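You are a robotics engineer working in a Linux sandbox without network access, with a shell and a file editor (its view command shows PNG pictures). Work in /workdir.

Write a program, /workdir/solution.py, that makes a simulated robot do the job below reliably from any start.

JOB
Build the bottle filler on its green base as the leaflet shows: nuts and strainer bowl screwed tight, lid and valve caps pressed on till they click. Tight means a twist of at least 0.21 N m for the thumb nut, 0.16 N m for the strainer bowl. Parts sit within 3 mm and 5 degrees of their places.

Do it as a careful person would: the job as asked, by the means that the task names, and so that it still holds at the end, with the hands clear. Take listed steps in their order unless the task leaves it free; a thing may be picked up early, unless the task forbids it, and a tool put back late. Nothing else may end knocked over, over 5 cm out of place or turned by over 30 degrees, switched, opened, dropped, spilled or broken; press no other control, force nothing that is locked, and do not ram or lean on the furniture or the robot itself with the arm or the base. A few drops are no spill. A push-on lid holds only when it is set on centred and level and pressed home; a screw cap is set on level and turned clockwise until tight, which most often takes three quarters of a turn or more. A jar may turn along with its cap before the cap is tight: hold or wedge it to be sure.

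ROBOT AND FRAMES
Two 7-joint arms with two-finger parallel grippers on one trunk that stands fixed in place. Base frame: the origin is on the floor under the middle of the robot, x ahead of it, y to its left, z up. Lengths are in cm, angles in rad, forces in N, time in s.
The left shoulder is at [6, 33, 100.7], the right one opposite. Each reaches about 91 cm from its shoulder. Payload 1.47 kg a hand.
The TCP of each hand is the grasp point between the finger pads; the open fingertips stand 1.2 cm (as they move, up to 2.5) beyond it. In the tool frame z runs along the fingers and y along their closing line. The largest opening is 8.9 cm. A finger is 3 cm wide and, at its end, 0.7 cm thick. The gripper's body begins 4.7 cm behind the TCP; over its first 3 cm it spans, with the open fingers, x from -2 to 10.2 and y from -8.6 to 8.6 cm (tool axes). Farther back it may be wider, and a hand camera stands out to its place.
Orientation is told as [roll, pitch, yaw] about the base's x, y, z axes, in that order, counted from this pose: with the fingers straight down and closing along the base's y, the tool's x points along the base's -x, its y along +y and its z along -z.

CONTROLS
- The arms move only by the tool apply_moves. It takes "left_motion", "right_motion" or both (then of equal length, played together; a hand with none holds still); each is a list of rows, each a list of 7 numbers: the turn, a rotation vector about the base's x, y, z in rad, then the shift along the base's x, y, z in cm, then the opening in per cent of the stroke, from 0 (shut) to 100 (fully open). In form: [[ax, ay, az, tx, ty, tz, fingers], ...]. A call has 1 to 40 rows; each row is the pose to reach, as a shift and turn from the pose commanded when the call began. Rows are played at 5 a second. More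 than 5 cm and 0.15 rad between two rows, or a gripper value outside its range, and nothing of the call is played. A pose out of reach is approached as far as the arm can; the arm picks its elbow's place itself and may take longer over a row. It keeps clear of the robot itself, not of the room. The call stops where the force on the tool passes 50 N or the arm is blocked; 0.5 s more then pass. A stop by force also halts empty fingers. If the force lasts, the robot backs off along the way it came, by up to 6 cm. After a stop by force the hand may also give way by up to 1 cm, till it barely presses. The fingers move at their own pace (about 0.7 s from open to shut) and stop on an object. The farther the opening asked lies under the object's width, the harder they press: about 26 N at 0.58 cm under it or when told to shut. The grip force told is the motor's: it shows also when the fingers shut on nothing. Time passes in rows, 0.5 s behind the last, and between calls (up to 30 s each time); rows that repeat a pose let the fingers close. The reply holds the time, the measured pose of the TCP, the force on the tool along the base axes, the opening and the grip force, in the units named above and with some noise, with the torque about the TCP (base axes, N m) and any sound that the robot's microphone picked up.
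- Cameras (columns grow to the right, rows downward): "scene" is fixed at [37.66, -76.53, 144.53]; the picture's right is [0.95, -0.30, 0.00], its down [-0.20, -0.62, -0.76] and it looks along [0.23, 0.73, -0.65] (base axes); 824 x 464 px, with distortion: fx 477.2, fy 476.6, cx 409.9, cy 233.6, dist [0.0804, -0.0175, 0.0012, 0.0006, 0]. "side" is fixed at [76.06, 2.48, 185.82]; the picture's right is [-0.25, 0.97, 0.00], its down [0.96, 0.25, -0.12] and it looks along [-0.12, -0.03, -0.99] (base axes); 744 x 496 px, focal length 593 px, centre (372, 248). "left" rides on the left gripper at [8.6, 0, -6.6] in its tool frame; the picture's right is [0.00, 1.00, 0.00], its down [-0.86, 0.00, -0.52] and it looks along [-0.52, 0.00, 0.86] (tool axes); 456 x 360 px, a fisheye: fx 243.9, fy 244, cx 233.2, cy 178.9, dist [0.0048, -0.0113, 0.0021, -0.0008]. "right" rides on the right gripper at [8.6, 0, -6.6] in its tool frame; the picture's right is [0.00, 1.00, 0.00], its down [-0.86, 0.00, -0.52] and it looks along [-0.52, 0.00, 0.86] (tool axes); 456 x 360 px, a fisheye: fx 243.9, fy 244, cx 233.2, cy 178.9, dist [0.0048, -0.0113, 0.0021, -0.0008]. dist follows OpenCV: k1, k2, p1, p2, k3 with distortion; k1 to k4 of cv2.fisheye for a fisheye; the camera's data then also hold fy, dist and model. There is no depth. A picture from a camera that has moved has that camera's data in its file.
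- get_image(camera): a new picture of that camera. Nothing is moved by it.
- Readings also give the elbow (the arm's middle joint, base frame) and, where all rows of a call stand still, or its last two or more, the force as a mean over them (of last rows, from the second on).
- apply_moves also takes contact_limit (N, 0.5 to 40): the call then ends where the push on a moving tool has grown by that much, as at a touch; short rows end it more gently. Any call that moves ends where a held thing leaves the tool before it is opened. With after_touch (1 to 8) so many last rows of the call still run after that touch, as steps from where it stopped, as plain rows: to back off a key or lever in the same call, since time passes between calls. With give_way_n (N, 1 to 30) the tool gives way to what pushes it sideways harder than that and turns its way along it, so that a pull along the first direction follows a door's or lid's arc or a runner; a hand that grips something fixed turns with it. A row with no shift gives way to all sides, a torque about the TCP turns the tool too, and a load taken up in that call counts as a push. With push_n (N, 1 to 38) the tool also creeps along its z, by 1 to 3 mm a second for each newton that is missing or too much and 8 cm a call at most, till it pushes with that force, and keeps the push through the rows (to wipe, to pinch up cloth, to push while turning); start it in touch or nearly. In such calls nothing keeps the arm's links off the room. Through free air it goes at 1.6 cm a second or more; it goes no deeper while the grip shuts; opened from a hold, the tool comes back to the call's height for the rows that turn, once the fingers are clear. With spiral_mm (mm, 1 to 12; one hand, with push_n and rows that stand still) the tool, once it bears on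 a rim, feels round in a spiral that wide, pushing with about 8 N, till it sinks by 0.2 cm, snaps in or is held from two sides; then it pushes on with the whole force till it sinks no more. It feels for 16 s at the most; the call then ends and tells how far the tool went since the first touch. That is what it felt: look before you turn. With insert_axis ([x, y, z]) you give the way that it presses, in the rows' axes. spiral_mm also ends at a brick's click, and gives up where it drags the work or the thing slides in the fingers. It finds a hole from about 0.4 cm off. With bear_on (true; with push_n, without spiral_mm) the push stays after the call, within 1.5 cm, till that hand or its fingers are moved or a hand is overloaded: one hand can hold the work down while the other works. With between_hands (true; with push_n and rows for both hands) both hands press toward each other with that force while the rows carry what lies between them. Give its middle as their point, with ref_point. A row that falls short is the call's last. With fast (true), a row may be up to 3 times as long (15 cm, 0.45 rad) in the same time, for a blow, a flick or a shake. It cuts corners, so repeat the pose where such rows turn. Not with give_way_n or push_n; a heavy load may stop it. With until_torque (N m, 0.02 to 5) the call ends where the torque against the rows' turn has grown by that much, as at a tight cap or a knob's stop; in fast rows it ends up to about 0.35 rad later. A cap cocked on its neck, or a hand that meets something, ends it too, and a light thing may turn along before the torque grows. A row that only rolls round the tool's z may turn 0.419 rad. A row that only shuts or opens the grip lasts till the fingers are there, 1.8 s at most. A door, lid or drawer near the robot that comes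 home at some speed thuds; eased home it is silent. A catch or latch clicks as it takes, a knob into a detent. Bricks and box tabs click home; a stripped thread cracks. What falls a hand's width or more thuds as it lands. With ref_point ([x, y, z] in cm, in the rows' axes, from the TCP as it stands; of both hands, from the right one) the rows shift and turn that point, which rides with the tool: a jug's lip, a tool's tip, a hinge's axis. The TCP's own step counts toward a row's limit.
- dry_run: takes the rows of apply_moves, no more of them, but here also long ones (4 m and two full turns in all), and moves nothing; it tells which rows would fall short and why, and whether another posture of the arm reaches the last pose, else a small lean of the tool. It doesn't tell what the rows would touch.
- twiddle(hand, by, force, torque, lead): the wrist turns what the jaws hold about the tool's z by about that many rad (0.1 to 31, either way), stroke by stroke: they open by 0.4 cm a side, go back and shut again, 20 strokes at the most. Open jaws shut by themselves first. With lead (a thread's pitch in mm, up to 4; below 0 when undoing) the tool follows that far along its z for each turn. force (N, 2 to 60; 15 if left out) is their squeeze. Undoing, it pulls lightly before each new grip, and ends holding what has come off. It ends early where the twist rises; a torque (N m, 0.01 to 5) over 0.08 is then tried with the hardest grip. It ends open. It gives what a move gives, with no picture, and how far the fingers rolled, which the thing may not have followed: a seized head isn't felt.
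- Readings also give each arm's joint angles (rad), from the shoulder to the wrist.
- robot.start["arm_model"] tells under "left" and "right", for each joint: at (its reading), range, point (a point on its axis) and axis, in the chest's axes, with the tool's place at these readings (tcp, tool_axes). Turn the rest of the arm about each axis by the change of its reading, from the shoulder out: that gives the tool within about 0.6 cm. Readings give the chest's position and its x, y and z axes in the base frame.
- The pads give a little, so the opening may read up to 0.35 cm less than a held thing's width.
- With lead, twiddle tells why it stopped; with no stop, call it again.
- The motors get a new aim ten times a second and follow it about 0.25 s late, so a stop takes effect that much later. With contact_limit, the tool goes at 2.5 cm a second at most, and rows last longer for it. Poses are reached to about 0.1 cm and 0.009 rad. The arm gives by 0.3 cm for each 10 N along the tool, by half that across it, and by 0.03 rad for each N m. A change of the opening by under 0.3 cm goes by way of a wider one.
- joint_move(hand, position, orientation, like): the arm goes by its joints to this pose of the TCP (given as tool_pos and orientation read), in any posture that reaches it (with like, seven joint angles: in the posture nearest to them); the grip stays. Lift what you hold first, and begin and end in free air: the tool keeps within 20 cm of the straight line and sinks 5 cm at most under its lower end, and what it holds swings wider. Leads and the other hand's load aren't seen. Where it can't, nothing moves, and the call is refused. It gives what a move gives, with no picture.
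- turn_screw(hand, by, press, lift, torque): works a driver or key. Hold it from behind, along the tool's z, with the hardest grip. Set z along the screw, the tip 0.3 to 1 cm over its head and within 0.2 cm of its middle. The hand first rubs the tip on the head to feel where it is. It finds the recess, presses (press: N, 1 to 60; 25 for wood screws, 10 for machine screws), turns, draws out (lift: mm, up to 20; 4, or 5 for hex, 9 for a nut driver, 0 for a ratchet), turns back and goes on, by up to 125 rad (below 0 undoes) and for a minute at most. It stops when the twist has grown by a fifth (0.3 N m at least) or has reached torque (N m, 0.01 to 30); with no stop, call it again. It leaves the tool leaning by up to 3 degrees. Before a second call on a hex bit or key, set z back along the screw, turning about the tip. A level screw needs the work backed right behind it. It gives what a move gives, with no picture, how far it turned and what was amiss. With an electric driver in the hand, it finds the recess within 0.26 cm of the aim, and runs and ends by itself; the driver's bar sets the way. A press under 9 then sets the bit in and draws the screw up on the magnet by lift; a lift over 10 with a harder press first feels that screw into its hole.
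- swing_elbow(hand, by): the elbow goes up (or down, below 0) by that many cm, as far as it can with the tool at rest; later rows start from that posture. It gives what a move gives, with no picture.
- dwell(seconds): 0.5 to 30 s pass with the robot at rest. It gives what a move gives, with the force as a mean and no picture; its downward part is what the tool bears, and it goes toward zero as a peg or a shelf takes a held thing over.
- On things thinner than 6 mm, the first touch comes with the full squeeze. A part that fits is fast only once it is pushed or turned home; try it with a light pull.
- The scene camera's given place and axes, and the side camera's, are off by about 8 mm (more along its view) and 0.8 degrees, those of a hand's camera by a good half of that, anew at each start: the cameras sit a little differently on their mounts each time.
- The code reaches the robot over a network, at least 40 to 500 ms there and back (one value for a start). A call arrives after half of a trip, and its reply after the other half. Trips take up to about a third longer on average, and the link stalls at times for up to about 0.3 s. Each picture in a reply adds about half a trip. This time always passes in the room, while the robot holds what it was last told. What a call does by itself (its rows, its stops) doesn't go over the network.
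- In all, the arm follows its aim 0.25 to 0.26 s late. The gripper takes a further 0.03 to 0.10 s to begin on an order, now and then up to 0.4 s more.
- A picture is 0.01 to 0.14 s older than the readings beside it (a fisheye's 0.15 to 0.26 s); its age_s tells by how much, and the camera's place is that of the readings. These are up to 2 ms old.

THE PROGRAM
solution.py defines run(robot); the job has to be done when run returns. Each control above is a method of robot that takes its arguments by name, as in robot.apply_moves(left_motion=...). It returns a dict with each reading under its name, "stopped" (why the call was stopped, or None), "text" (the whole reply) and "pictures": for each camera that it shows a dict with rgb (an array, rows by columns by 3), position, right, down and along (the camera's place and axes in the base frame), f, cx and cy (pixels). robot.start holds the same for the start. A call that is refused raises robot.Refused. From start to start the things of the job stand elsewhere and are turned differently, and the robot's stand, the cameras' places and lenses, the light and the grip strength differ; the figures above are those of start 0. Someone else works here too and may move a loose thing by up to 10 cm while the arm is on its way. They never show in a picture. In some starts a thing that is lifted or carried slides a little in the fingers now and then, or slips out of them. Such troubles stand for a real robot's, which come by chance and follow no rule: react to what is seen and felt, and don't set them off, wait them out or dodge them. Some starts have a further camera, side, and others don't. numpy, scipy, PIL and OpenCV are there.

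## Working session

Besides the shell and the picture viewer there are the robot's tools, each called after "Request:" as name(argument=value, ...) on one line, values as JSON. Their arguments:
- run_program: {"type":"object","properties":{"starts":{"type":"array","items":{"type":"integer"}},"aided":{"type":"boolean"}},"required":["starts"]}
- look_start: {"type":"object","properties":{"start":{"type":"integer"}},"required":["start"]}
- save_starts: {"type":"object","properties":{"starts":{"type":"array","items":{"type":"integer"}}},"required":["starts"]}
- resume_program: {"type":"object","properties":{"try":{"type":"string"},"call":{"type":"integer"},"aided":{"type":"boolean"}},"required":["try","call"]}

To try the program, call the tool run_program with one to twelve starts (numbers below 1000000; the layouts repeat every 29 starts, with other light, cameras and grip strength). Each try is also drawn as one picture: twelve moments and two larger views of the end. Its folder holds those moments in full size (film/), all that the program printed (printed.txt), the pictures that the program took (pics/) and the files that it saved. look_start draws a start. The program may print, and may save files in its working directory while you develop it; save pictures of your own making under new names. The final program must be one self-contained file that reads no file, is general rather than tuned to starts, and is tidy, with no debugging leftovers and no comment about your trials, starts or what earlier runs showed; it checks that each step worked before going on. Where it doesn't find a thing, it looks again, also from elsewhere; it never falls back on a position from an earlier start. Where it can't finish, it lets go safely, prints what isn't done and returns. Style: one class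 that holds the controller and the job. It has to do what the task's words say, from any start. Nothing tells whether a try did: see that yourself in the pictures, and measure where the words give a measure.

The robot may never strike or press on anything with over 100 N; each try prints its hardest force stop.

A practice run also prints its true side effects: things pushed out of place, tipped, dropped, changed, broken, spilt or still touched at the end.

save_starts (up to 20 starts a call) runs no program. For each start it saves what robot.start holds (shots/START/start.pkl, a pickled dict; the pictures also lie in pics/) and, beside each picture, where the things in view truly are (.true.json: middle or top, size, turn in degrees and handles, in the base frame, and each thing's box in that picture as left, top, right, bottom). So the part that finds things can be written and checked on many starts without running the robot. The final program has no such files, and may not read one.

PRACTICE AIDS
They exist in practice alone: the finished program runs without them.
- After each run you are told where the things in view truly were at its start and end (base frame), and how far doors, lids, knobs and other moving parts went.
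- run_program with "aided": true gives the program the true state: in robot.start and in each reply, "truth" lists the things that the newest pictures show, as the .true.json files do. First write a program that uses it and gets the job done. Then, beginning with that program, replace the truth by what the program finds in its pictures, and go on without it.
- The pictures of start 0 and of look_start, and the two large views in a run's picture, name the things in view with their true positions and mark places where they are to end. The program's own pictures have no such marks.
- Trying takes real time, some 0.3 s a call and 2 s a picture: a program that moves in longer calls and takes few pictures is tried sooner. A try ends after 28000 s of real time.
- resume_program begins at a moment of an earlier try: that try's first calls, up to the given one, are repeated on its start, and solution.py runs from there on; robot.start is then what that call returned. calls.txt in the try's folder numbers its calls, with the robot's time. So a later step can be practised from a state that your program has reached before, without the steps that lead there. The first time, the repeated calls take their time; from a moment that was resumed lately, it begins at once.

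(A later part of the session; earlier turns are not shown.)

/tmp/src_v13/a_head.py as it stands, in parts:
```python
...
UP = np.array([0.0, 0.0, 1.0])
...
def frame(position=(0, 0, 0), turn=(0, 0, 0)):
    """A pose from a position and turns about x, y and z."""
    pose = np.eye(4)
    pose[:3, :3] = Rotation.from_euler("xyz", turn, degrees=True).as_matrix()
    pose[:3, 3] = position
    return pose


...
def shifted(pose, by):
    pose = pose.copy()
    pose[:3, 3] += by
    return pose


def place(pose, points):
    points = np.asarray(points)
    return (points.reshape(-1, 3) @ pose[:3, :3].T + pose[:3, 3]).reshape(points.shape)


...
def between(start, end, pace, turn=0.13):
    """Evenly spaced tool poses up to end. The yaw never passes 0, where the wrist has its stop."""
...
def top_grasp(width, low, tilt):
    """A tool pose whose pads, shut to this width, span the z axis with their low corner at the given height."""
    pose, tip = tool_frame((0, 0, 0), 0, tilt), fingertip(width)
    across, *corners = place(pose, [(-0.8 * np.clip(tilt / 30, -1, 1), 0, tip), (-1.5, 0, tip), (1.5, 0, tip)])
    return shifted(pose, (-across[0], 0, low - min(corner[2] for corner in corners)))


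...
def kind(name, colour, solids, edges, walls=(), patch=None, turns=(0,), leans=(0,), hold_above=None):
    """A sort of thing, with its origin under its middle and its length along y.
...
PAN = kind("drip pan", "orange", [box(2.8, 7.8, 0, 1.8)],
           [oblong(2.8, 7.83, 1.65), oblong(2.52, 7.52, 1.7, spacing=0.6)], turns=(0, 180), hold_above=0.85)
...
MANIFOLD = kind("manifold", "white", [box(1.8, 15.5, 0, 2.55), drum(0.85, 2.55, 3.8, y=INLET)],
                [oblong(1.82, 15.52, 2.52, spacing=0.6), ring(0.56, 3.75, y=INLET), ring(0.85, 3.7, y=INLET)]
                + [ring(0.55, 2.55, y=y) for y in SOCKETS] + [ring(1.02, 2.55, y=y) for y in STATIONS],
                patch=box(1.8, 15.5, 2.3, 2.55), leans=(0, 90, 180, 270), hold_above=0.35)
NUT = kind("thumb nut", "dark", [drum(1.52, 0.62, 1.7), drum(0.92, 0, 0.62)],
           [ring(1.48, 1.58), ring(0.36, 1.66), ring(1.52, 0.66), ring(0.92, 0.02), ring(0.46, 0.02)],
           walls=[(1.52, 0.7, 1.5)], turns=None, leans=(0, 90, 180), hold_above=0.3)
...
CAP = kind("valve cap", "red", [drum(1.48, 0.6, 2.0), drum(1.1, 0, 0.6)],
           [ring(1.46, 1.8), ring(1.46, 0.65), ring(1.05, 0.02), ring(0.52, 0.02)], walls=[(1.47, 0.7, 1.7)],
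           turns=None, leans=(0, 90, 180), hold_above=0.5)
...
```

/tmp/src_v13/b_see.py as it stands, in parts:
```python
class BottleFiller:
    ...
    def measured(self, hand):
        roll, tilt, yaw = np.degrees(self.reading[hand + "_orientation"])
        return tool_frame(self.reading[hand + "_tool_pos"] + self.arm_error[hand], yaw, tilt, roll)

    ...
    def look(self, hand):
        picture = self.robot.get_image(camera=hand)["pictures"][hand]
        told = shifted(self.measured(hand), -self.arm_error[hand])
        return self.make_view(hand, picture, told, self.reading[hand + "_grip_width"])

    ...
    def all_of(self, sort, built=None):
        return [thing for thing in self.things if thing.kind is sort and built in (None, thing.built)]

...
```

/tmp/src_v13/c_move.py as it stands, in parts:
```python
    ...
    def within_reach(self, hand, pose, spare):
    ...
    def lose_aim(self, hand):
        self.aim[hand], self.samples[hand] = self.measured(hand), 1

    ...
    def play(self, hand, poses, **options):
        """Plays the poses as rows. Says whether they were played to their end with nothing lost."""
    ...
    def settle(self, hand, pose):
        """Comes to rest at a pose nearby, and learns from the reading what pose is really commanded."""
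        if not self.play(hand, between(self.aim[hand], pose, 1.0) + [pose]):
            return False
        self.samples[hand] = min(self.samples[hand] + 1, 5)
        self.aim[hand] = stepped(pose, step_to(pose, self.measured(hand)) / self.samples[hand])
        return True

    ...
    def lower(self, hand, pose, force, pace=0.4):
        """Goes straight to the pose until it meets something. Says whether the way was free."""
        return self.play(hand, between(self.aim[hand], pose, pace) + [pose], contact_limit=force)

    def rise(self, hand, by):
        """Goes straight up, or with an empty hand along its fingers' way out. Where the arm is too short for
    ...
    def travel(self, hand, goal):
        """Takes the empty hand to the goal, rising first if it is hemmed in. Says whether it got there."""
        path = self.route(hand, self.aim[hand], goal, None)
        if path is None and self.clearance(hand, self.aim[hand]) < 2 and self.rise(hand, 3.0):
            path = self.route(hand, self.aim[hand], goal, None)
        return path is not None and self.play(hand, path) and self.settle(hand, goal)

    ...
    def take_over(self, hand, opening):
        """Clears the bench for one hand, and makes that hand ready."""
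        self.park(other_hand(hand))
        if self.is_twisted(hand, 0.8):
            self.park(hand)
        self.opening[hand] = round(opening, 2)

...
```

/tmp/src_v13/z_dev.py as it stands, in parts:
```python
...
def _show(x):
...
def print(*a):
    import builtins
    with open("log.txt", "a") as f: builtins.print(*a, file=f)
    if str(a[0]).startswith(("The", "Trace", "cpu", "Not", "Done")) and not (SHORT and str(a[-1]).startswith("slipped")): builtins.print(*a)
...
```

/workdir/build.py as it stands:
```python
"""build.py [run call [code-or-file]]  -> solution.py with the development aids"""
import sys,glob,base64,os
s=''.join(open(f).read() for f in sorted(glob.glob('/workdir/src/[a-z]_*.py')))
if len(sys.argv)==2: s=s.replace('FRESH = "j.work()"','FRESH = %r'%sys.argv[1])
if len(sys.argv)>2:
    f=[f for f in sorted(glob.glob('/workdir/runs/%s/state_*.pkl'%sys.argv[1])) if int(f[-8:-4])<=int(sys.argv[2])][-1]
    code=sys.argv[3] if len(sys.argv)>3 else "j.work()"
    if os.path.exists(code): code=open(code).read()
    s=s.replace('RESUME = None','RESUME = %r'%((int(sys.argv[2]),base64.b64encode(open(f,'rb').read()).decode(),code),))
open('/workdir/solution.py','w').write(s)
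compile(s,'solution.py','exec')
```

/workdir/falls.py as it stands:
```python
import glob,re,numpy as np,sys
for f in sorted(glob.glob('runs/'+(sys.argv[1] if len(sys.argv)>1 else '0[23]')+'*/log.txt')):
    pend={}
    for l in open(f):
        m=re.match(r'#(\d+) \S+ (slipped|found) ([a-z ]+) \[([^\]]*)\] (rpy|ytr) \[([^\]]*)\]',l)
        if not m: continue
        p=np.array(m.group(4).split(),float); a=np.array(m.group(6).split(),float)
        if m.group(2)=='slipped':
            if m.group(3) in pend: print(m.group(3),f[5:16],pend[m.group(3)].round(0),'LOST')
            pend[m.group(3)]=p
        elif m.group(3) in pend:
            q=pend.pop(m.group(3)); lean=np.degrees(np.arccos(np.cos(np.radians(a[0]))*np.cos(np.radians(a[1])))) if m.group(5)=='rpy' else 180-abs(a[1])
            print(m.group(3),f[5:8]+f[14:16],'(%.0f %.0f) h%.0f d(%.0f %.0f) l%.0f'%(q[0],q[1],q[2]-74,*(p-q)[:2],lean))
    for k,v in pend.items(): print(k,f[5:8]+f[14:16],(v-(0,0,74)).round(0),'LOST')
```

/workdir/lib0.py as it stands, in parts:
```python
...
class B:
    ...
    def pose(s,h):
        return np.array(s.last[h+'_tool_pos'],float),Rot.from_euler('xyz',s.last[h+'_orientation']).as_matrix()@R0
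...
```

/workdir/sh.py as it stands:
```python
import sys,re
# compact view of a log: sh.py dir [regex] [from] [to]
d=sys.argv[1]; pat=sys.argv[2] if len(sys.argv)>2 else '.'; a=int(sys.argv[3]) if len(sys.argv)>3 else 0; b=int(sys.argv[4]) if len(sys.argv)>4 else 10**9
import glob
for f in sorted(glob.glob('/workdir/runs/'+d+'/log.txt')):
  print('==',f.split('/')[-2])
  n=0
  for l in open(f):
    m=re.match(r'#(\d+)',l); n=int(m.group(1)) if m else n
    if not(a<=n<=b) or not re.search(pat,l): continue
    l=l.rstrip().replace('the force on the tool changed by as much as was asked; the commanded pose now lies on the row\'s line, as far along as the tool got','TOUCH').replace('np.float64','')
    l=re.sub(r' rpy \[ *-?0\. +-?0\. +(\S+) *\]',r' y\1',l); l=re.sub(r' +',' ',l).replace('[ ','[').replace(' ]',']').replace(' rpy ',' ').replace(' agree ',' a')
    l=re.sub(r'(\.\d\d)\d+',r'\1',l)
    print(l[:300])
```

Request:
run_program(starts=[84,87,93,96,97,98,99,100,101,102,103,104], aided=true)

```text
start 84: the program ran to its end; ended at 911 s after 504 calls; force stops 0; side effects: bf sieve on the floor; picture: runs/038_start84/film.png
truly, at the start (base frame, cm): drip pan middle [55.9, 30.0, 74.9], turned -89.0 degrees; bottle nest middle [65.0, 31.3, 75.4], turned -91.0 degrees; sample bottle middle [76.2, 36.0, 78.1], turned -112.0 degrees; sample bottle middle [77.2, 28.8, 78.1], turned -85.0 degrees; sample bottle middle [78.0, 23.3, 78.1], turned -57.0 degrees; filler column middle [73.0, -22.5, 83.1], turned -90.0 degrees; filler column middle [73.0, -27.7, 83.1], turned -90.0 degrees; manifold middle [57.9, -2.7, 75.9], turned -82.0 degrees; filling spout middle [73.0, -32.7, 79.3], turned -90.0 degrees; filling spout middle [73.0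, -37.5, 79.3], turned -90.0 degrees; filling spout middle [73.0, -42.3, 79.3], turned -90.0 degrees; strainer middle [56.1, -29.5, 75.9], turned -85.0 degrees; thumb nut middle [81.6, 14.5, 74.8], turned -126.0 degrees; thumb nut middle [84.7, -2.8, 74.8], turned -81.0 degrees; valve cap middle [67.1, -24.3, 75.0], turned -69.0 degrees; valve cap middle [63.0, -30.5, 75.0], turned -80.0 degrees
truly, at the end (base frame, cm): drip pan middle [69.6, -2.5, 75.9], turned -90.0 degrees; bottle nest middle [69.6, -2.5, 76.8], turned -90.0 degrees; sample bottle middle [69.7, -7.9, 79.9], turned -142.0 degrees; sample bottle middle [69.6, -2.6, 79.9], turned -86.0 degrees; sample bottle middle [69.6, 3.0, 79.9], turned -97.0 degrees; filler column middle [62.7, -22.2, 75.2], turned -48.0 degrees; filler column middle [69.5, 14.6, 83.5], turned -180.0 degrees; manifold middle [57.9, -2.7, 75.9], turned -82.0 degrees; filling spout middle [73.0, -32.7, 79.3], turned -90.0 degrees; filling spout middle [73.0, -37.5, 79.3], turned -90.0 degrees; filling spout middle [73.0, -42.3, 79.3], turned -90.0 degrees; strainer middle [23.7, -36.7, 2.2], turned 5.0 degrees; thumb nut middle [65.6, 25.0, 74.8], turned -108.0 degrees; thumb nut middle [62.5, 32.5, 74.8], turned -111.0 degrees; valve cap middle [67.1, -24.4, 75.0], turned -71.0 degrees; valve cap middle [63.0, -30.5, 75.0], turned -80.0 degrees
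The column slipped out of the fingers.
Not done (can't find the strainer): column, manifold, thumb nut, thumb nut, strainer bowl, strainer, lid, spout, spout, spout, valve cap, valve cap, valve cap, last look
cpu 107.046603364 sim 911.3 calls 504

start 87: the program ran to its end; ended at 1668 s after 804 calls; force stops 0; side effects: none; picture: runs/038_start87/film.png
truly, at the start (base frame, cm): drip pan middle [57.9, 32.0, 74.9], turned -90.0 degrees; bottle nest middle [65.6, 28.0, 75.4], turned -89.0 degrees; sample bottle middle [75.2, 40.5, 78.1], turned -56.0 degrees; sample bottle middle [72.9, 30.6, 78.1], turned -89.0 degrees; sample bottle middle [74.5, 22.8, 78.1], turned -90.0 degrees; filler column middle [73.0, -22.5, 83.1], turned -90.0 degrees; filler column middle [73.0, -27.7, 83.1], turned -90.0 degrees; manifold middle [56.5, 1.2, 75.9], turned -87.0 degrees; filling spout middle [73.0, -32.7, 79.3], turned -90.0 degrees; filling spout middle [73.0, -37.5, 79.3], turned -90.0 degrees; filling spout middle [73.0, -42.3, 79.3], turned -90.0 degrees; strainer middle [56.3, -32.5, 75.9], turned -75.0 degrees; thumb nut middle [80.9, -1.6, 74.8], turned -95.0 degrees; thumb nut middle [78.2, 5.4, 74.8], turned -98.0 degrees; valve cap middle [62.7, -26.0, 75.0], turned -90.0 degrees; valve cap middle [64.4, -33.4, 75.0], turned -93.0 degrees
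truly, at the end (base frame, cm): drip pan middle [69.5, -2.5, 75.9], turned -90.0 degrees; bottle nest middle [69.6, -2.4, 76.8], turned 90.0 degrees; sample bottle middle [69.6, -8.0, 79.9], turned -86.0 degrees; sample bottle middle [69.6, 3.0, 79.9], turned -119.0 degrees; sample bottle middle [69.6, -2.5, 79.9], turned -130.0 degrees; filler column middle [69.5, -12.5, 83.5], turned -92.0 degrees; filler column middle [69.5, 14.5, 83.5], turned 178.0 degrees; manifold middle [69.5, 1.0, 89.9], turned -90.0 degrees; filling spout middle [69.5, 3.0, 88.9], turned -89.0 degrees; filling spout middle [69.5, -2.5, 88.9], turned -99.0 degrees; filling spout middle [69.5, -8.0, 88.9], turned -49.0 degrees; strainer middle [69.4, 8.8, 94.4], turned -95.0 degrees; thumb nut middle [69.5, 14.5, 91.4], turned -143.0 degrees; thumb nut middle [69.5, -12.5, 91.4], turned -135.0 degrees; valve cap middle [69.5, 3.0, 93.0], turned -90.0 degrees; valve cap middle [69.5, -2.5, 93.0], turned -67.0 degrees
The drip pan slipped out of the fingers.
The drip pan slipped out of the fingers.
The drip pan slipped out of the fingers.
The valve cap slipped out of the fingers.
Not done (can't get hold of the valve cap): valve cap, last look
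cpu 128.070118777 sim 1668.3 calls 804

start 93: the program ran to its end; ended at 1908 s after 858 calls; force stops 0; side effects: none; picture: runs/038_start93/film.png
truly, at the start (base frame, cm): drip pan middle [56.4, 28.6, 74.9], turned -89.0 degrees; bottle nest middle [66.1, 31.0, 75.4], turned -82.0 degrees; sample bottle middle [78.5, 38.2, 78.1], turned -90.0 degrees; sample bottle middle [80.0, 29.3, 78.1], turned -87.0 degrees; sample bottle middle [75.4, 26.9, 78.1], turned -93.0 degrees; filler column middle [73.0, -22.5, 83.1], turned -90.0 degrees; filler column middle [73.0, -27.7, 83.1], turned -90.0 degrees; manifold middle [59.2, -0.9, 75.9], turned -86.0 degrees; filling spout middle [73.0, -32.7, 79.3], turned -90.0 degrees; filling spout middle [73.0, -37.5, 79.3], turned -90.0 degrees; filling spout middle [73.0, -42.3, 79.3], turned -90.0 degrees; strainer middle [56.7, -33.1, 75.9], turned -84.0 degrees; thumb nut middle [79.7, 17.5, 74.8], turned -68.0 degrees; thumb nut middle [78.5, 2.3, 74.8], turned -84.0 degrees; valve cap middle [66.0, -23.7, 75.0], turned -103.0 degrees; valve cap middle [66.5, -32.9, 75.0], turned -96.0 degrees
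truly, at the end (base frame, cm): drip pan middle [69.5, -2.5, 75.9], turned 90.0 degrees; bottle nest middle [69.5, -2.5, 76.8], turned -90.0 degrees; sample bottle middle [69.6, -8.1, 79.9], turned -120.0 degrees; sample bottle middle [69.6, 3.0, 79.9], turned -157.0 degrees; sample bottle middle [69.5, -2.5, 79.9], turned -162.0 degrees; filler column middle [69.5, -12.5, 83.5], turned -92.0 degrees; filler column middle [69.5, 14.5, 83.5], turned 178.0 degrees; manifold middle [69.5, 1.1, 89.9], turned -90.0 degrees; filling spout middle [69.5, 3.0, 88.9], turned -89.0 degrees; filling spout middle [69.5, -2.5, 88.9], turned -100.0 degrees; filling spout middle [69.5, -7.9, 88.9], turned -50.0 degrees; strainer middle [69.5, 8.9, 94.4], turned -107.0 degrees; thumb nut middle [69.5, -12.5, 91.4], turned -84.0 degrees; thumb nut middle [69.5, 14.5, 91.4], turned -112.0 degrees; valve cap middle [69.5, -2.5, 93.0], turned 61.0 degrees; valve cap middle [69.5, -7.9, 93.0], turned -34.0 degrees
The drip pan slipped out of the fingers.
The column slipped out of the fingers.
The column slipped out of the fingers.
The valve cap slipped out of the fingers.
The valve cap slipped out of the fingers.
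Done: the bottle filler is built.
cpu 110.97715461 sim 1907.5 calls 858

start 96: the program ran to its end; ended at 1395 s after 638 calls; force stops 0; side effects: none; picture: runs/038_start96/film.png
truly, at the start (base frame, cm): drip pan middle [58.0, 26.5, 74.9], turned -97.0 degrees; bottle nest middle [67.6, 35.9, 75.4], turned -92.0 degrees; sample bottle middle [82.6, 27.2, 78.1], turned -79.0 degrees; sample bottle middle [68.4, 23.3, 78.1], turned -99.0 degrees; sample bottle middle [75.5, 25.3, 78.1], turned -99.0 degrees; filler column middle [73.0, -22.5, 83.1], turned -90.0 degrees; filler column middle [73.0, -27.7, 83.1], turned -90.0 degrees; manifold middle [54.0, 0.8, 75.9], turned -88.0 degrees; filling spout middle [73.0, -32.7, 79.3], turned -90.0 degrees; filling spout middle [73.0, -37.5, 79.3], turned -90.0 degrees; filling spout middle [73.0, -42.3, 79.3], turned -90.0 degrees; strainer middle [55.8, -31.9, 75.9], turned -78.0 degrees; thumb nut middle [78.8, 16.2, 74.8], turned -124.0 degrees; thumb nut middle [85.3, 0.2, 74.8], turned -103.0 degrees; valve cap middle [62.2, -20.1, 75.0], turned -88.0 degrees; valve cap middle [64.9, -26.7, 75.0], turned -68.0 degrees
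truly, at the end (base frame, cm): drip pan middle [69.5, -2.6, 75.9], turned -90.0 degrees; bottle nest middle [69.5, -2.5, 76.8], turned -90.0 degrees; sample bottle middle [69.5, 3.0, 79.9], turned -139.0 degrees; sample bottle middle [69.5, -8.1, 79.9], turned -119.0 degrees; sample bottle middle [69.5, -2.5, 79.9], turned -139.0 degrees; filler column middle [69.5, -12.5, 83.5], turned -92.0 degrees; filler column middle [69.5, 14.5, 83.5], turned 178.0 degrees; manifold middle [69.6, 1.0, 89.9], turned -90.0 degrees; filling spout middle [69.6, 3.0, 88.9], turned -90.0 degrees; filling spout middle [69.5, -2.5, 88.9], turned -100.0 degrees; filling spout middle [69.5, -8.0, 88.9], turned -40.0 degrees; strainer middle [69.5, 8.8, 94.4], turned -97.0 degrees; thumb nut middle [69.5, -12.5, 91.4], turned -138.0 degrees; thumb nut middle [69.5, 14.5, 91.4], turned -172.0 degrees; valve cap middle [69.6, 3.0, 93.0], turned -89.0 degrees; valve cap middle [69.5, -2.5, 93.0], turned -48.0 degrees
Done: the bottle filler is built.
cpu 66.290870125 sim 1394.8 calls 638

start 97: the program ran to its end; ended at 1737 s after 760 calls; force stops 0; side effects: none; picture: runs/038_start97/film.png
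truly, at the start (base frame, cm): drip pan middle [54.9, 32.7, 74.9], turned -84.0 degrees; bottle nest middle [66.0, 33.9, 75.4], turned -101.0 degrees; sample bottle middle [73.0, 42.7, 78.1], turned -95.0 degrees; sample bottle middle [73.3, 34.4, 78.1], turned -98.0 degrees; sample bottle middle [73.4, 24.2, 78.1], turned -96.0 degrees; filler column middle [73.0, -22.5, 83.1], turned -90.0 degrees; filler column middle [73.0, -27.7, 83.1], turned -90.0 degrees; manifold middle [58.9, -2.8, 75.9], turned -77.0 degrees; filling spout middle [73.0, -32.7, 79.3], turned -90.0 degrees; filling spout middle [73.0, -37.5, 79.3], turned -90.0 degrees; filling spout middle [73.0, -42.3, 79.3], turned -90.0 degrees; strainer middle [58.9, -32.5, 75.9], turned -85.0 degrees; thumb nut middle [83.0, 13.0, 74.8], turned -94.0 degrees; thumb nut middle [80.7, -1.1, 74.8], turned -103.0 degrees; valve cap middle [65.7, -21.8, 75.0], turned -111.0 degrees; valve cap middle [66.7, -31.1, 75.0], turned -101.0 degrees
truly, at the end (base frame, cm): drip pan middle [69.5, -2.5, 75.9], turned -90.0 degrees; bottle nest middle [69.5, -2.5, 76.8], turned 90.0 degrees; sample bottle middle [69.5, -8.1, 79.9], turned -125.0 degrees; sample bottle middle [69.5, -2.5, 79.9], turned -139.0 degrees; sample bottle middle [69.5, 3.0, 79.9], turned -126.0 degrees; filler column middle [69.5, -12.5, 83.5], turned -92.0 degrees; filler column middle [69.5, 14.5, 83.5], turned 178.0 degrees; manifold middle [69.6, 1.1, 89.9], turned -90.0 degrees; filling spout middle [69.6, 3.0, 88.9], turned -90.0 degrees; filling spout middle [69.5, -2.5, 88.9], turned -151.0 degrees; filling spout middle [69.5, -8.0, 88.9], turned -50.0 degrees; strainer middle [69.5, 8.9, 94.4], turned -83.0 degrees; thumb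 nut middle [69.5, -12.5, 91.4], turned -110.0 degrees; thumb nut middle [69.5, 14.5, 91.4], turned -157.0 degrees; valve cap middle [69.5, -2.5, 93.0], turned -61.0 degrees; valve cap middle [69.5, -8.0, 93.0], turned -41.0 degrees
The strainer slipped out of the fingers.
The spout slipped out of the fingers.
Done: the bottle filler is built.
cpu 108.10152424 sim 1736.9 calls 760

start 98: the program ran to its end; ended at 1712 s after 760 calls; force stops 0; side effects: none; picture: runs/038_start98/film.png
truly, at the start (base frame, cm): drip pan middle [56.9, 32.1, 74.9], turned -84.0 degrees; bottle nest middle [66.3, 29.1, 75.4], turned -101.0 degrees; sample bottle middle [78.9, 40.1, 78.1], turned -123.0 degrees; sample bottle middle [76.0, 34.1, 78.1], turned -98.0 degrees; sample bottle middle [76.0, 28.6, 78.1], turned -127.0 degrees; filler column middle [73.0, -22.5, 83.1], turned -90.0 degrees; filler column middle [73.0, -27.7, 83.1], turned -90.0 degrees; manifold middle [57.3, 3.4, 75.9], turned -90.0 degrees; filling spout middle [73.0, -32.7, 79.3], turned -90.0 degrees; filling spout middle [73.0, -37.5, 79.3], turned -90.0 degrees; filling spout middle [73.0, -42.3, 79.3], turned -90.0 degrees; strainer middle [58.2, -31.2, 75.9], turned -107.0 degrees; thumb nut middle [78.4, 12.1, 74.8], turned -85.0 degrees; thumb nut middle [83.0, 1.5, 74.8], turned -88.0 degrees; valve cap middle [64.3, -19.1, 75.0], turned -94.0 degrees; valve cap middle [67.0, -27.5, 75.0], turned -67.0 degrees
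truly, at the end (base frame, cm): drip pan middle [69.6, -2.4, 75.9], turned -90.0 degrees; bottle nest middle [69.6, -2.5, 76.8], turned 90.0 degrees; sample bottle middle [69.5, -8.0, 79.9], turned 166.0 degrees; sample bottle middle [69.6, 3.0, 79.9], turned -128.0 degrees; sample bottle middle [69.6, -2.5, 79.9], turned -126.0 degrees; filler column middle [69.5, -12.5, 83.5], turned -92.0 degrees; filler column middle [69.5, 14.5, 83.5], turned 179.0 degrees; manifold middle [69.6, 1.1, 89.9], turned -90.0 degrees; filling spout middle [69.6, 3.1, 88.9], turned -89.0 degrees; filling spout middle [69.6, -2.5, 88.9], turned -100.0 degrees; filling spout middle [69.5, -8.0, 88.9], turned -51.0 degrees; strainer middle [69.5, 8.8, 94.4], turned -126.0 degrees; thumb nut middle [69.5, -12.5, 91.4], turned -103.0 degrees; thumb nut middle [69.5, 14.5, 91.4], turned -32.0 degrees; valve cap middle [69.5, -8.0, 93.0], turned -106.0 degrees; valve cap middle [69.6, -2.5, 93.0], turned -88.0 degrees
The thumb nut slipped out of the fingers.
The spout slipped out of the fingers.
Done: the bottle filler is built.
cpu 93.600063637 sim 1711.6 calls 760

start 99: the program ran to its end; ended at 1426 s after 646 calls; force stops 0; side effects: none; picture: runs/038_start99/film.png
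truly, at the start (base frame, cm): drip pan middle [55.9, 35.9, 74.9], turned -81.0 degrees; bottle nest middle [66.3, 35.2, 75.4], turned -95.0 degrees; sample bottle middle [79.5, 33.6, 78.1], turned -120.0 degrees; sample bottle middle [66.8, 24.2, 78.1], turned -102.0 degrees; sample bottle middle [76.6, 24.0, 78.1], turned -108.0 degrees; filler column middle [73.0, -22.5, 83.1], turned -90.0 degrees; filler column middle [73.0, -27.7, 83.1], turned -90.0 degrees; manifold middle [57.2, 4.8, 75.9], turned -95.0 degrees; filling spout middle [73.0, -32.7, 79.3], turned -90.0 degrees; filling spout middle [73.0, -37.5, 79.3], turned -90.0 degrees; filling spout middle [73.0, -42.3, 79.3], turned -90.0 degrees; strainer middle [57.7, -26.7, 75.9], turned -55.0 degrees; thumb nut middle [87.3, 7.3, 74.8], turned -116.0 degrees; thumb nut middle [78.8, 4.6, 74.8], turned -80.0 degrees; valve cap middle [66.1, -23.3, 75.0], turned -91.0 degrees; valve cap middle [65.7, -31.2, 75.0], turned -102.0 degrees
truly, at the end (base frame, cm): drip pan middle [69.5, -2.5, 75.9], turned -90.0 degrees; bottle nest middle [69.6, -2.4, 76.8], turned -90.0 degrees; sample bottle middle [69.6, 3.0, 79.9], turned -171.0 degrees; sample bottle middle [69.6, -8.0, 79.9], turned -122.0 degrees; sample bottle middle [69.6, -2.5, 79.9], turned -149.0 degrees; filler column middle [69.5, -12.5, 83.5], turned -92.0 degrees; filler column middle [69.5, 14.5, 83.5], turned 178.0 degrees; manifold middle [69.6, 1.0, 89.9], turned -90.0 degrees; filling spout middle [69.6, 3.0, 88.9], turned -122.0 degrees; filling spout middle [69.5, -2.5, 88.9], turned -102.0 degrees; filling spout middle [69.6, -8.1, 88.9], turned -34.0 degrees; strainer middle [69.5, 8.8, 94.4], turned -86.0 degrees; thumb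 nut middle [69.5, -12.5, 91.4], turned -82.0 degrees; thumb nut middle [69.5, 14.5, 91.4], turned -132.0 degrees; valve cap middle [69.5, -2.5, 93.0], turned -44.0 degrees; valve cap middle [69.6, -8.1, 93.0], turned -29.0 degrees
Done: the bottle filler is built.
cpu 65.091365733 sim 1425.5 calls 646

start 100: the program ran to its end; ended at 1523 s after 698 calls; force stops 0; side effects: none; picture: runs/038_start100/film.png
truly, at the start (base frame, cm): drip pan middle [55.5, 30.4, 74.9], turned -90.0 degrees; bottle nest middle [65.4, 31.8, 75.4], turned -99.0 degrees; sample bottle middle [78.5, 41.4, 78.1], turned -79.0 degrees; sample bottle middle [81.1, 24.1, 78.1], turned -113.0 degrees; sample bottle middle [73.7, 26.4, 78.1], turned -102.0 degrees; filler column middle [73.0, -22.5, 83.1], turned -90.0 degrees; filler column middle [73.0, -27.7, 83.1], turned -90.0 degrees; manifold middle [58.2, 0.7, 75.9], turned -93.0 degrees; filling spout middle [73.0, -32.7, 79.3], turned -90.0 degrees; filling spout middle [73.0, -37.5, 79.3], turned -90.0 degrees; filling spout middle [73.0, -42.3, 79.3], turned -90.0 degrees; strainer middle [58.8, -33.2, 75.9], turned -99.0 degrees; thumb nut middle [78.6, 10.9, 74.8], turned -64.0 degrees; thumb nut middle [83.1, -2.7, 74.8], turned -58.0 degrees; valve cap middle [65.7, -25.7, 75.0], turned -73.0 degrees; valve cap middle [65.0, -32.0, 75.0], turned -103.0 degrees
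truly, at the end (base frame, cm): drip pan middle [69.6, -2.5, 75.9], turned -90.0 degrees; bottle nest middle [69.6, -2.6, 76.8], turned -90.0 degrees; sample bottle middle [69.6, -8.1, 79.9], turned -116.0 degrees; sample bottle middle [69.6, 3.0, 79.9], turned -171.0 degrees; sample bottle middle [69.6, -2.6, 79.9], turned -143.0 degrees; filler column middle [69.5, -12.5, 83.5], turned -92.0 degrees; filler column middle [69.5, 14.5, 83.5], turned 179.0 degrees; manifold middle [69.6, 1.0, 89.9], turned -90.0 degrees; filling spout middle [69.5, 3.0, 88.9], turned -91.0 degrees; filling spout middle [69.6, -2.5, 88.9], turned -102.0 degrees; filling spout middle [69.5, -8.0, 88.9], turned -99.0 degrees; strainer middle [69.4, 8.8, 94.4], turned -87.0 degrees; thumb nut middle [69.5, -12.5, 91.4], turned -81.0 degrees; thumb nut middle [69.5, 14.5, 91.4], turned -108.0 degrees; valve cap middle [69.6, -2.5, 93.0], turned -43.0 degrees; valve cap middle [69.5, -8.0, 93.0], turned -43.0 degrees
The strainer slipped out of the fingers.
Done: the bottle filler is built.
cpu 85.836708067 sim 1523.2 calls 698

start 101: the program ran to its end; ended at 1466 s after 689 calls; force stops 0; side effects: none; picture: runs/038_start101/film.png
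truly, at the start (base frame, cm): drip pan middle [56.1, 35.1, 74.9], turned -87.0 degrees; bottle nest middle [65.6, 34.9, 75.4], turned -89.0 degrees; sample bottle middle [75.0, 38.5, 78.1], turned -101.0 degrees; sample bottle middle [66.2, 23.7, 78.1], turned -103.0 degrees; sample bottle middle [77.5, 25.2, 78.1], turned -95.0 degrees; filler column middle [73.0, -22.5, 83.1], turned -90.0 degrees; filler column middle [73.0, -27.7, 83.1], turned -90.0 degrees; manifold middle [58.1, 4.0, 75.9], turned -97.0 degrees; filling spout middle [73.0, -32.7, 79.3], turned -90.0 degrees; filling spout middle [73.0, -37.5, 79.3], turned -90.0 degrees; filling spout middle [73.0, -42.3, 79.3], turned -90.0 degrees; strainer middle [53.8, -31.3, 75.9], turned -87.0 degrees; thumb nut middle [82.8, -1.5, 74.8], turned -107.0 degrees; thumb nut middle [80.4, 9.3, 74.8], turned -88.0 degrees; valve cap middle [57.3, -16.1, 75.0], turned -89.0 degrees; valve cap middle [62.3, -27.3, 75.0], turned -84.0 degrees
truly, at the end (base frame, cm): drip pan middle [69.5, -2.6, 75.9], turned -90.0 degrees; bottle nest middle [69.5, -2.5, 76.8], turned -90.0 degrees; sample bottle middle [69.5, -8.0, 79.9], turned -131.0 degrees; sample bottle middle [69.5, 2.9, 79.9], turned -134.0 degrees; sample bottle middle [69.5, -2.5, 79.9], turned -135.0 degrees; filler column middle [69.5, -12.5, 83.5], turned -92.0 degrees; filler column middle [69.5, 14.5, 83.5], turned 178.0 degrees; manifold middle [69.5, 1.1, 89.9], turned -90.0 degrees; filling spout middle [69.5, 3.0, 88.9], turned -90.0 degrees; filling spout middle [69.6, -2.5, 88.9], turned -100.0 degrees; filling spout middle [69.5, -8.0, 88.9], turned -80.0 degrees; strainer middle [69.5, 8.9, 94.4], turned -105.0 degrees; thumb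 nut middle [69.5, 14.5, 91.4], turned -178.0 degrees; thumb nut middle [69.5, -12.5, 91.4], turned -76.0 degrees; valve cap middle [69.5, 3.0, 93.0], turned -139.0 degrees; valve cap middle [69.6, -2.5, 93.0], turned -35.0 degrees
Done: the bottle filler is built.
cpu 82.365585393 sim 1465.8 calls 689

start 102: the program ran to its end; ended at 1579 s after 649 calls; force stops 0; side effects: none; picture: runs/038_start102/film.png
truly, at the start (base frame, cm): drip pan middle [57.2, 23.8, 74.9], turned -74.0 degrees; bottle nest middle [67.1, 31.7, 75.4], turned -88.0 degrees; sample bottle middle [78.6, 41.1, 78.1], turned -83.0 degrees; sample bottle middle [78.6, 27.7, 78.1], turned -126.0 degrees; sample bottle middle [76.3, 22.4, 78.1], turned -84.0 degrees; filler column middle [73.0, -22.5, 83.1], turned -90.0 degrees; filler column middle [73.0, -27.7, 83.1], turned -90.0 degrees; manifold middle [56.9, -1.9, 75.9], turned -82.0 degrees; filling spout middle [73.0, -32.7, 79.3], turned -90.0 degrees; filling spout middle [73.0, -37.5, 79.3], turned -90.0 degrees; filling spout middle [73.0, -42.3, 79.3], turned -90.0 degrees; strainer middle [56.8, -32.5, 75.9], turned -75.0 degrees; thumb nut middle [79.0, 16.3, 74.8], turned -74.0 degrees; thumb nut middle [80.1, -3.0, 74.8], turned -91.0 degrees; valve cap middle [64.2, -23.4, 75.0], turned -117.0 degrees; valve cap middle [62.9, -28.7, 75.0], turned -83.0 degrees
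truly, at the end (base frame, cm): drip pan middle [69.6, -2.5, 75.9], turned -90.0 degrees; bottle nest middle [69.5, -2.5, 76.8], turned -90.0 degrees; sample bottle middle [69.6, -8.0, 79.9], turned -113.0 degrees; sample bottle middle [69.5, 3.0, 79.9], turned -165.0 degrees; sample bottle middle [69.6, -2.6, 79.9], turned 176.0 degrees; filler column middle [69.5, -12.5, 83.5], turned -91.0 degrees; filler column middle [69.5, 14.5, 83.5], turned 178.0 degrees; manifold middle [69.5, 1.1, 89.9], turned -90.0 degrees; filling spout middle [69.5, 3.0, 88.9], turned -90.0 degrees; filling spout middle [69.5, -2.5, 88.9], turned -100.0 degrees; filling spout middle [69.5, -8.0, 88.9], turned -90.0 degrees; strainer middle [69.5, 8.8, 94.4], turned -94.0 degrees; thumb nut middle [69.5, -12.5, 91.4], turned -90.0 degrees; thumb nut middle [69.5, 14.5, 91.4], turned -134.0 degrees; valve cap middle [69.5, -2.5, 93.0], turned -67.0 degrees; valve cap middle [69.5, 3.0, 93.0], turned -73.0 degrees
Done: the bottle filler is built.
cpu 65.045850555 sim 1578.8 calls 649

start 103: the program ran to its end; ended at 1352 s after 643 calls; force stops 0; side effects: none; picture: runs/038_start103/film.png
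truly, at the start (base frame, cm): drip pan middle [56.0, 33.6, 74.9], turned -89.0 degrees; bottle nest middle [65.1, 33.5, 75.4], turned -86.0 degrees; sample bottle middle [78.1, 39.9, 78.1], turned -74.0 degrees; sample bottle middle [81.0, 22.0, 78.1], turned -59.0 degrees; sample bottle middle [72.1, 24.5, 78.1], turned -118.0 degrees; filler column middle [73.0, -22.5, 83.1], turned -90.0 degrees; filler column middle [73.0, -27.7, 83.1], turned -90.0 degrees; manifold middle [56.6, 3.7, 75.9], turned -98.0 degrees; filling spout middle [73.0, -32.7, 79.3], turned -90.0 degrees; filling spout middle [73.0, -37.5, 79.3], turned -90.0 degrees; filling spout middle [73.0, -42.3, 79.3], turned -90.0 degrees; strainer middle [55.7, -28.1, 75.9], turned -90.0 degrees; thumb nut middle [86.5, 8.7, 74.8], turned -71.0 degrees; thumb nut middle [82.2, -0.9, 74.8], turned -61.0 degrees; valve cap middle [67.6, -22.3, 75.0], turned -82.0 degrees; valve cap middle [61.9, -31.9, 75.0], turned -71.0 degrees
truly, at the end (base frame, cm): drip pan middle [69.5, -2.5, 75.9], turned -90.0 degrees; bottle nest middle [69.6, -2.5, 76.8], turned -90.0 degrees; sample bottle middle [69.6, -8.0, 79.9], turned -105.0 degrees; sample bottle middle [69.6, 3.0, 79.9], turned -120.0 degrees; sample bottle middle [69.6, -2.5, 79.9], turned -159.0 degrees; filler column middle [69.5, -12.5, 83.5], turned -92.0 degrees; filler column middle [69.5, 14.5, 83.5], turned 179.0 degrees; manifold middle [69.6, 1.0, 89.9], turned -90.0 degrees; filling spout middle [69.5, 3.0, 88.9], turned -89.0 degrees; filling spout middle [69.5, -2.6, 88.9], turned -99.0 degrees; filling spout middle [69.5, -8.0, 88.9], turned -49.0 degrees; strainer middle [69.5, 8.8, 94.4], turned -119.0 degrees; thumb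 nut middle [69.5, -12.5, 91.4], turned -136.0 degrees; thumb nut middle [69.5, 14.5, 91.4], turned -109.0 degrees; valve cap middle [69.5, -8.0, 93.0], turned -2.0 degrees; valve cap middle [69.5, 3.0, 93.0], turned -70.0 degrees
Done: the bottle filler is built.
cpu 64.635565667 sim 1351.6 calls 643

start 104: the program ran to its end; ended at 1393 s after 655 calls; force stops 0; side effects: none; picture: runs/038_start104/film.png
truly, at the start (base frame, cm): drip pan middle [54.8, 31.3, 74.9], turned -89.0 degrees; bottle nest middle [65.4, 34.6, 75.4], turned -92.0 degrees; sample bottle middle [74.0, 36.8, 78.1], turned -111.0 degrees; sample bottle middle [81.5, 21.3, 78.1], turned -69.0 degrees; sample bottle middle [74.2, 23.8, 78.1], turned -69.0 degrees; filler column middle [73.0, -22.5, 83.1], turned -90.0 degrees; filler column middle [73.0, -27.7, 83.1], turned -90.0 degrees; manifold middle [55.4, 5.8, 75.9], turned -85.0 degrees; filling spout middle [73.0, -32.7, 79.3], turned -90.0 degrees; filling spout middle [73.0, -37.5, 79.3], turned -90.0 degrees; filling spout middle [73.0, -42.3, 79.3], turned -90.0 degrees; strainer middle [54.3, -31.8, 75.9], turned -99.0 degrees; thumb nut middle [81.1, 14.3, 74.8], turned -73.0 degrees; thumb nut middle [80.5, -0.4, 74.8], turned -90.0 degrees; valve cap middle [65.4, -22.4, 75.0], turned -83.0 degrees; valve cap middle [60.8, -32.8, 75.0], turned -110.0 degrees
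truly, at the end (base frame, cm): drip pan middle [69.6, -2.5, 75.9], turned -90.0 degrees; bottle nest middle [69.6, -2.4, 76.8], turned 90.0 degrees; sample bottle middle [69.5, -8.0, 79.9], turned -141.0 degrees; sample bottle middle [69.6, 3.1, 79.9], turned -128.0 degrees; sample bottle middle [69.6, -2.4, 79.9], turned -109.0 degrees; filler column middle [69.5, -12.5, 83.5], turned -92.0 degrees; filler column middle [69.5, 14.5, 83.5], turned 178.0 degrees; manifold middle [69.6, 1.1, 89.9], turned -90.0 degrees; filling spout middle [69.5, 3.0, 88.9], turned -90.0 degrees; filling spout middle [69.5, -2.5, 88.9], turned -102.0 degrees; filling spout middle [69.6, -8.0, 88.9], turned -51.0 degrees; strainer middle [69.5, 8.9, 94.4], turned -116.0 degrees; thumb nut middle [69.5, -12.5, 91.4], turned -74.0 degrees; thumb nut middle [69.5, 14.5, 91.4], turned -139.0 degrees; valve cap middle [69.5, -2.5, 93.0], turned -34.0 degrees; valve cap middle [69.5, 3.0, 93.0], turned -111.0 degrees
Done: the bottle filler is built.
cpu 66.904600149 sim 1392.9 calls 655
```

```bash
cd /workdir; python3 sh.py '038_start84' 'slipped|found|plan|missed' | tail -8 | cut -c1-260; echo; python3 sh.py '038_start87' 'slipped|found|missed|push' | cut -c1-260; python3 falls.py 038 | cut -c1-200
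```

```text
The column slipped out of the fingers.
#262 411s slipped column [71.2 -17.65 80.63] [-0.1 -0.1 0.3] {T[1.81 -4.76 -1.33] y0 t0}
#279 440s missed strainer [56.12 -29.45 74.01] y0. 0.00
#292 472s missed strainer bowl [56.26 -22.6 74.01] y0. 0.00
#292 472s found column [69.47 -16.99 75.26] [142.3 90. 0.] {T[-0.05 -0. -0.06] y42 t90}
#308 511s found strainer bowl [52.74 -16.4 74.01] y0.
 self.find_missed()
 File "solution.py", line 1348, in find_missed

== 038_start87
The drip pan slipped out of the fingers.
#66 109s slipped drip pan [62.17 25.71 81.35] [-0.1 0.1 -0.4] {T[-4.37 6.18 -5.95] y0 t0}
#86 141s found drip pan [59.91 27.29 74.04] y-0.6 {T[-0.01 0.01 -0.04] y0 t0}
#86 141s push left drip pan [59.91 27.29 74.04] y-0.6 {T[-0.01 0.01 -0.04] y0 t0} [59.82 18.01 77.19] ytr [89.4 30. 0.] [0.08 8. 0.]
#111 201s found drip pan [60.04 35.1 74.04] y-0.5 {T[0.06 -0. -0.04] y0 t0}
The drip pan slipped out of the fingers.
#126 230s slipped drip pan [57.08 35.06 77.9] [0.1 -0.1 -0.7] {T[2.92 0.04 -2.4] y-1 t0}
#143 256s found drip pan [58.91 35.1 74.04] y-0.1 {T[-0.01 -0. -0.04] y0 t0}
The drip pan slipped out of the fingers.
#182 323s slipped drip pan [69.76 -2.03 77.92] [-0. 0.1 0.1] {T[0.44 1.23 3.98] y0 t0}
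#200 350s found drip pan [70.11 -1.57 75.04] y-0.3 {T[-0.31 0.27 0.56] y0 t0}
The valve cap slipped out of the fingers.
#770 1584s slipped valve cap [62.35 -15.92 84.41] [0.3 0.3 0.1]
#801 1644s found valve cap [71.28 -18.35 74.04] y0.
strainer 03810 (58 -0) h3 d(0 -13) l0
column 03884 (71 -18) h7 d(-2 1) l90
drip pan 03887 (62 26) h7 d(-2 2) l0
drip pan 03887 (57 35) h4 d(2 0) l0
drip pan 03887 (70 -2) h4 d(0 0) l0
valve cap 03887 (62 -16) h10 d(9 -2) l0
drip pan 03893 (56 30) h3 d(-0 -1) l0
column 03893 (73 -28) h5 d(0 -0) l0
column 03893 (73 -28) h5 d(-0 0) l0
valve cap 03893 (63 -2) h20 d(-2 -21) l180
valve cap 03893 (61 -23) h3 d(0 1) l180
strainer 03897 (61 9) h14 d(2 0) l0
spout 03897 (73 -37) h8 d(0 -0) l0
thumb nut 03898 (73 25) h4 d(2 2) l180
spout 03898 (73 -33) h8 d(0 -0) l0
```

```bash
cd /workdir; ls runs | sed 's/_start.*//' | sort | uniq -c | tr '\n' ' '; grep -H "Not done" runs/03[2-8]_start*/printed.txt | cut -c1-130; python3 sh.py '034_start73' 'slipped|found' | cut -c1-200; cat dbg2.py; cat mc.py | head -40
```

```text
      1 002       1 004       1 005       1 006       1 007       1 008       8 009       1 010       1 011       1 012       8 013       1 014       4 015       6 016       4 017       1 018       4 019       1 020       1 021       4 022       2 023      10 024       4 025       2 026       8 027       6 028       1 029       2 030       6 031       2 032       4 033      12 034       1 035       5 036      12 037      12 038 runs/034_start73/printed.txt:Not done (can't fit the strainer): strainer, lid, spout, spout, spout, valve cap, valve cap, valve ca
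runs/037_start84/printed.txt:Not done (can't fit the spout): spout, spout, spout, valve cap, valve cap, valve cap, last look
runs/037_start85/printed.txt:Not done (can't get hold of the thumb nut): fetching the nuts, column, column, manifold, thumb nut, t
runs/037_start87/printed.txt:Not done (can't get hold of the spout): spout, spout, spout, valve cap, valve cap, valve cap, last lo
runs/037_start93/printed.txt:Not done (can't get hold of the thumb nut): fetching the nuts, column, column, manifold, thumb nut, t
runs/038_start84/printed.txt:Not done (can't find the strainer): column, manifold, thumb nut, thumb nut, strainer bowl, strainer, 
runs/038_start87/printed.txt:Not done (can't get hold of the valve cap): valve cap, last look
== 034_start73
The strainer slipped out of the fingers.
#445 1086s slipped strainer [60.38 8.85 88.13] [0.1 0.1 -10.2]
#488 1169s found strainer [53.57 -2.24 74.01] y0. {T[-0.07 0.04 -0.01] y113 t180}
from mc2 import *
def dbg(seed):
    j,t,step,head=setup(seed); out=[head]; known={}; cc=j.can_carry; n=[]
    j.can_carry=lambda p:(n.append(1),cc(p))[1]
    for stop in j.better_seats(t):
        n.clear(); p=j.plan(t,stop,0,known); out.append('(%.0f %.0f l%.0f y%.0f: %d %s)'%(*place(stop.pose,t.kind.middle)[:2],lean_of(stop.pose),np.degrees(np.arctan2(stop.pose[1,2],stop.pose[0,2])),len(n),'OK' if p else ''))
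    return ' '.join(out)
if __name__=='__main__':
    with Pool(2) as p:
        for l in p.imap(dbg,[int(x) for x in sys.argv[1].split(',')]): print(l)
"""Monte Carlo of the re-grasp planner: mc.py first count [kind]"""
from mock import *
from multiprocessing import Pool
import contextlib
STEP={'drip pan':[1],'bottle nest':[2],'bottle':[3,4,5],'thumb nut':[6,6,10,11],'column':[7,8],'manifold':[9],'strainer bowl':[12],'strainer':[13],'lid':[14],'spout':[15,16,17],'valve cap':[18,19,20]}
class M2(Mock):
    def note(s,*a):
        if a[0]=='plan': s.moves.append('%s %s w%.1f (%.0f>%.0f) %s>%s'%(a[1][0],a[2].kind.name[-3:],s.w,lean_of(a[2].pose),lean_of(s.seat.pose),tool_angles(a[3]).round(0).astype(int),tool_angles(a[4]).round(0).astype(int)))
    def carry_out(s,plan):
        s.seat=plan.seat; s.w=plan.width; s.note('plan',plan.hand,plan.thing,plan.thing.pose@plan.grasp,plan.seat.pose@plan.turn@plan.grasp)
        t=plan.thing; above=way_out(t.pose@plan.grasp)*max(3,s.headroom(t,t.pose,t.pose@plan.grasp)); s.opening[plan.hand]=round(plan.width+SPREAD,2)
        if BottleFiller.route(s,plan.hand,s.rest_pose(plan.hand),s.within_reach(plan.hand,shifted(t.pose@plan.grasp,above),.5),None) is None: s.moves.append('NOROUTE'); return False
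        t.pose=plan.seat.pose@plan.turn; t.sunk=plan.seat.depth
        if t.kind is LID and lean_of(t.pose)<60: t.pose=frame((*t.pose[:2,3],s.bench)) if not plan.seat.depth else t.pose
        return True
    def route(s,*a,**k): return BottleFiller.route(s,*a,**k)
    def push(s,t,p):
        s.moves.append('PUSH %s %s %s rot %.0f'%(p.hand[0],tool_angles(p.start).round(0)[:2],(p.way*p.length).round(0)[:2],57*step_to(t.pose,p.result)[2])); s.opening[p.hand]=0.0
        if BottleFiller.route(s,p.hand,s.rest_pose(p.hand),s.within_reach(p.hand,shifted(p.start,UP*max(3,s.headroom(t,t.pose,p.start))),.5),None) is None: s.moves.append('NOROUTE'); return
        t.pose=p.result
def one(seed,name=None,show=False):
    rnd=np.random.default_rng(seed)
    name=name or rnd.choice([k for k,v in STEP.items() for _ in v]); sort=KINDS[name]; step=int(rnd.choice(STEP[name]))
    d=rundir(34,int(rnd.choice([67,68,69,70,71,72,74,75,76,77,78])))
    for f in sorted(glob.glob(d+'/state_*.pkl')):
        j=state(d,int(f[-8:-4]))
        if j.done==step: break
    j.__class__=M2; j.moves=[]; j.held=None; j.robot=Fake(j); j.reading=j.robot.reply(); j.random=rnd
    loose=j.all_of(sort,built=False); t=loose[rnd.integers(len(loose))]
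    leans=[l for l in sort.leans if l!=50]
    if sort.solids[0,4]>5: leans=[0]
    lean=rnd.choice(leans+leans[1:2]*2) if sort not in(SPOUT,COLUMN) else leans[1]
    def gap(p): return j.gaps(p,sort.solids,sort.skin,t)[1:].min(initial=9)
    while True:
        u=rnd.random(); c=(1-u)*t.pose[:2,3]+u*np.array([68,0]); c=c+rnd.normal(size=2)*6
        p=frame((*c,j.bench),(0,0,rnd.uniform(0,360) if sort.solids[0,4]<5 else rnd.normal()*15))@resting(sort,lean)
        if rnd.random()<.12: p=shifted(p,UP*1.03)
        g=gap(p)
        if g>0.02 and 52<c[0]<84 and abs(c[1])<52 and (p[2,3]-resting(sort,lean)[2,3]<j.bench+.5 or (g<.06 and abs(c[0]-69.5)<4)): break
    if rnd.random()<.4 and lean:
```

```bash
cd /workdir; export OMP_NUM_THREADS=1 OPENBLAS_NUM_THREADS=1; python3 sh.py '038_start87' '.' 86 112 | cut -c1-220 | head -30; ls runs/038_start96/state_* | head -4; cat > /tmp/drag.py <<'E'
import builtins
def drag(hand, t, yaw, tilt, way, force, off=(0,0,0), **opt):
    top = place(t.pose, t.kind.skin)[:, 2].max()
    tool = frame((t.pose[0,3]+off[0], t.pose[1,3]+off[1], top), (0, 0, yaw)) @ top_grasp(0, 0, tilt)
    j.take_over(hand, 0.0)
    if not j.travel(hand, j.within_reach(hand, shifted(tool, UP * 2), .5)): builtins.print("no way"); return
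    j.settle(hand, shifted(tool, UP*.6))
    j.lower(hand, shifted(tool, -UP * 1.5), 2, 0.1)
    builtins.print(t.kind.name, yaw, tilt, "touch", j.measured(hand)[2, 3] - tool[2, 3], j.reading[hand + "_wrist_force"])
    a = shifted(j.aim[hand], -UP * force)
    j.play(hand, [a] * 2)
    builtins.print(" pressed", j.reading[hand + "_wrist_force"])
    j.play(hand, between(a, shifted(a, way), 0.4), **opt)
    builtins.print(" dragged", j.reading[hand + "_wrist_force"], j.reading["stopped"])
    j.lose_aim(hand); j.rise(hand, 4); j.look(hand)
    builtins.print(" wanted", way, _show(t)); t.pose = shifted(t.pose, way)
nuts = sorted(j.all_of(NUT), key=lambda t: -t.pose[1, 3]); caps = sorted(j.all_of(CAP), key=lambda t: -t.pose[1, 3])
drag("left", nuts[0], 170, 30, (0, 4, 0), 0.08)
drag("left", nuts[1], 160, 55, (-5, 0, 0), 0.08)
drag("left", j.all_of(PAN)[0], 90, 10, (0, 4, 0), 0.08, (2.6,0,0))
drag("right", caps[0], 200, 0, (3, 0, 0), 0.08)
drag("right", caps[1], 260, 40, (3, 0, 0), 0.0, push_n=3)
drag("right", j.all_of(MANIFOLD)[0], 200, 20, (4, 0, 0), 0.15)
E
python3 build.py 038_start96 $(ls runs/038_start96/state_* | head -1 | sed 's/.*state_0*//;s/.pkl//') /tmp/drag.py
```

```text
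== 038_start87
#86 141s CASE drip pan [62.17 25.71 74.04] [-0.1 0.1 -0.4] {T[-2.27 1.58 -0.04] y0 t0} 4
#86 141s confirm drip pan [69.47 -2.47 75.04] y0. [[69.52 -1.11 75.04] y-0.4 a0.57 n 287] 0.00
#86 141s anyhow drip pan 8 [[59.91 27.29 74.04] y-0.6 a0.75 n 680] 7.52
#86 141s found drip pan [59.91 27.29 74.04] y-0.6 {T[-0.01 0.01 -0.04] y0 t0}
#86 141s push left drip pan [59.91 27.29 74.04] y-0.6 {T[-0.01 0.01 -0.04] y0 t0} [59.82 18.01 77.19] ytr [89.4 30. 0.] [0.08 8. 0.]
#111 201s CASE drip pan [59.99 35.29 74.04] y-0.6 {T[0.11 -0.19 -0.04] y0 t0} 4
#111 201s anyhow drip pan 7 [[60.04 35.1 74.04] y-0.5 a0.80 n 680] 8.81
#111 201s found drip pan [60.04 35.1 74.04] y-0.5 {T[0.06 -0. -0.04] y0 t0}
#111 201s plan left drip pan [60.04 35.1 74.04] y-0.5 {T[0.06 -0. -0.04] y0 t0} [60.08 39.39 77.06] ytr [89.5 0. 0.] [56.5 33.21 77.06] ytr [270. 0. 0.] 11.88
runs/038_start96/state_0053.pkl
runs/038_start96/state_0073.pkl
runs/038_start96/state_0077.pkl
runs/038_start96/state_0098.pkl
```

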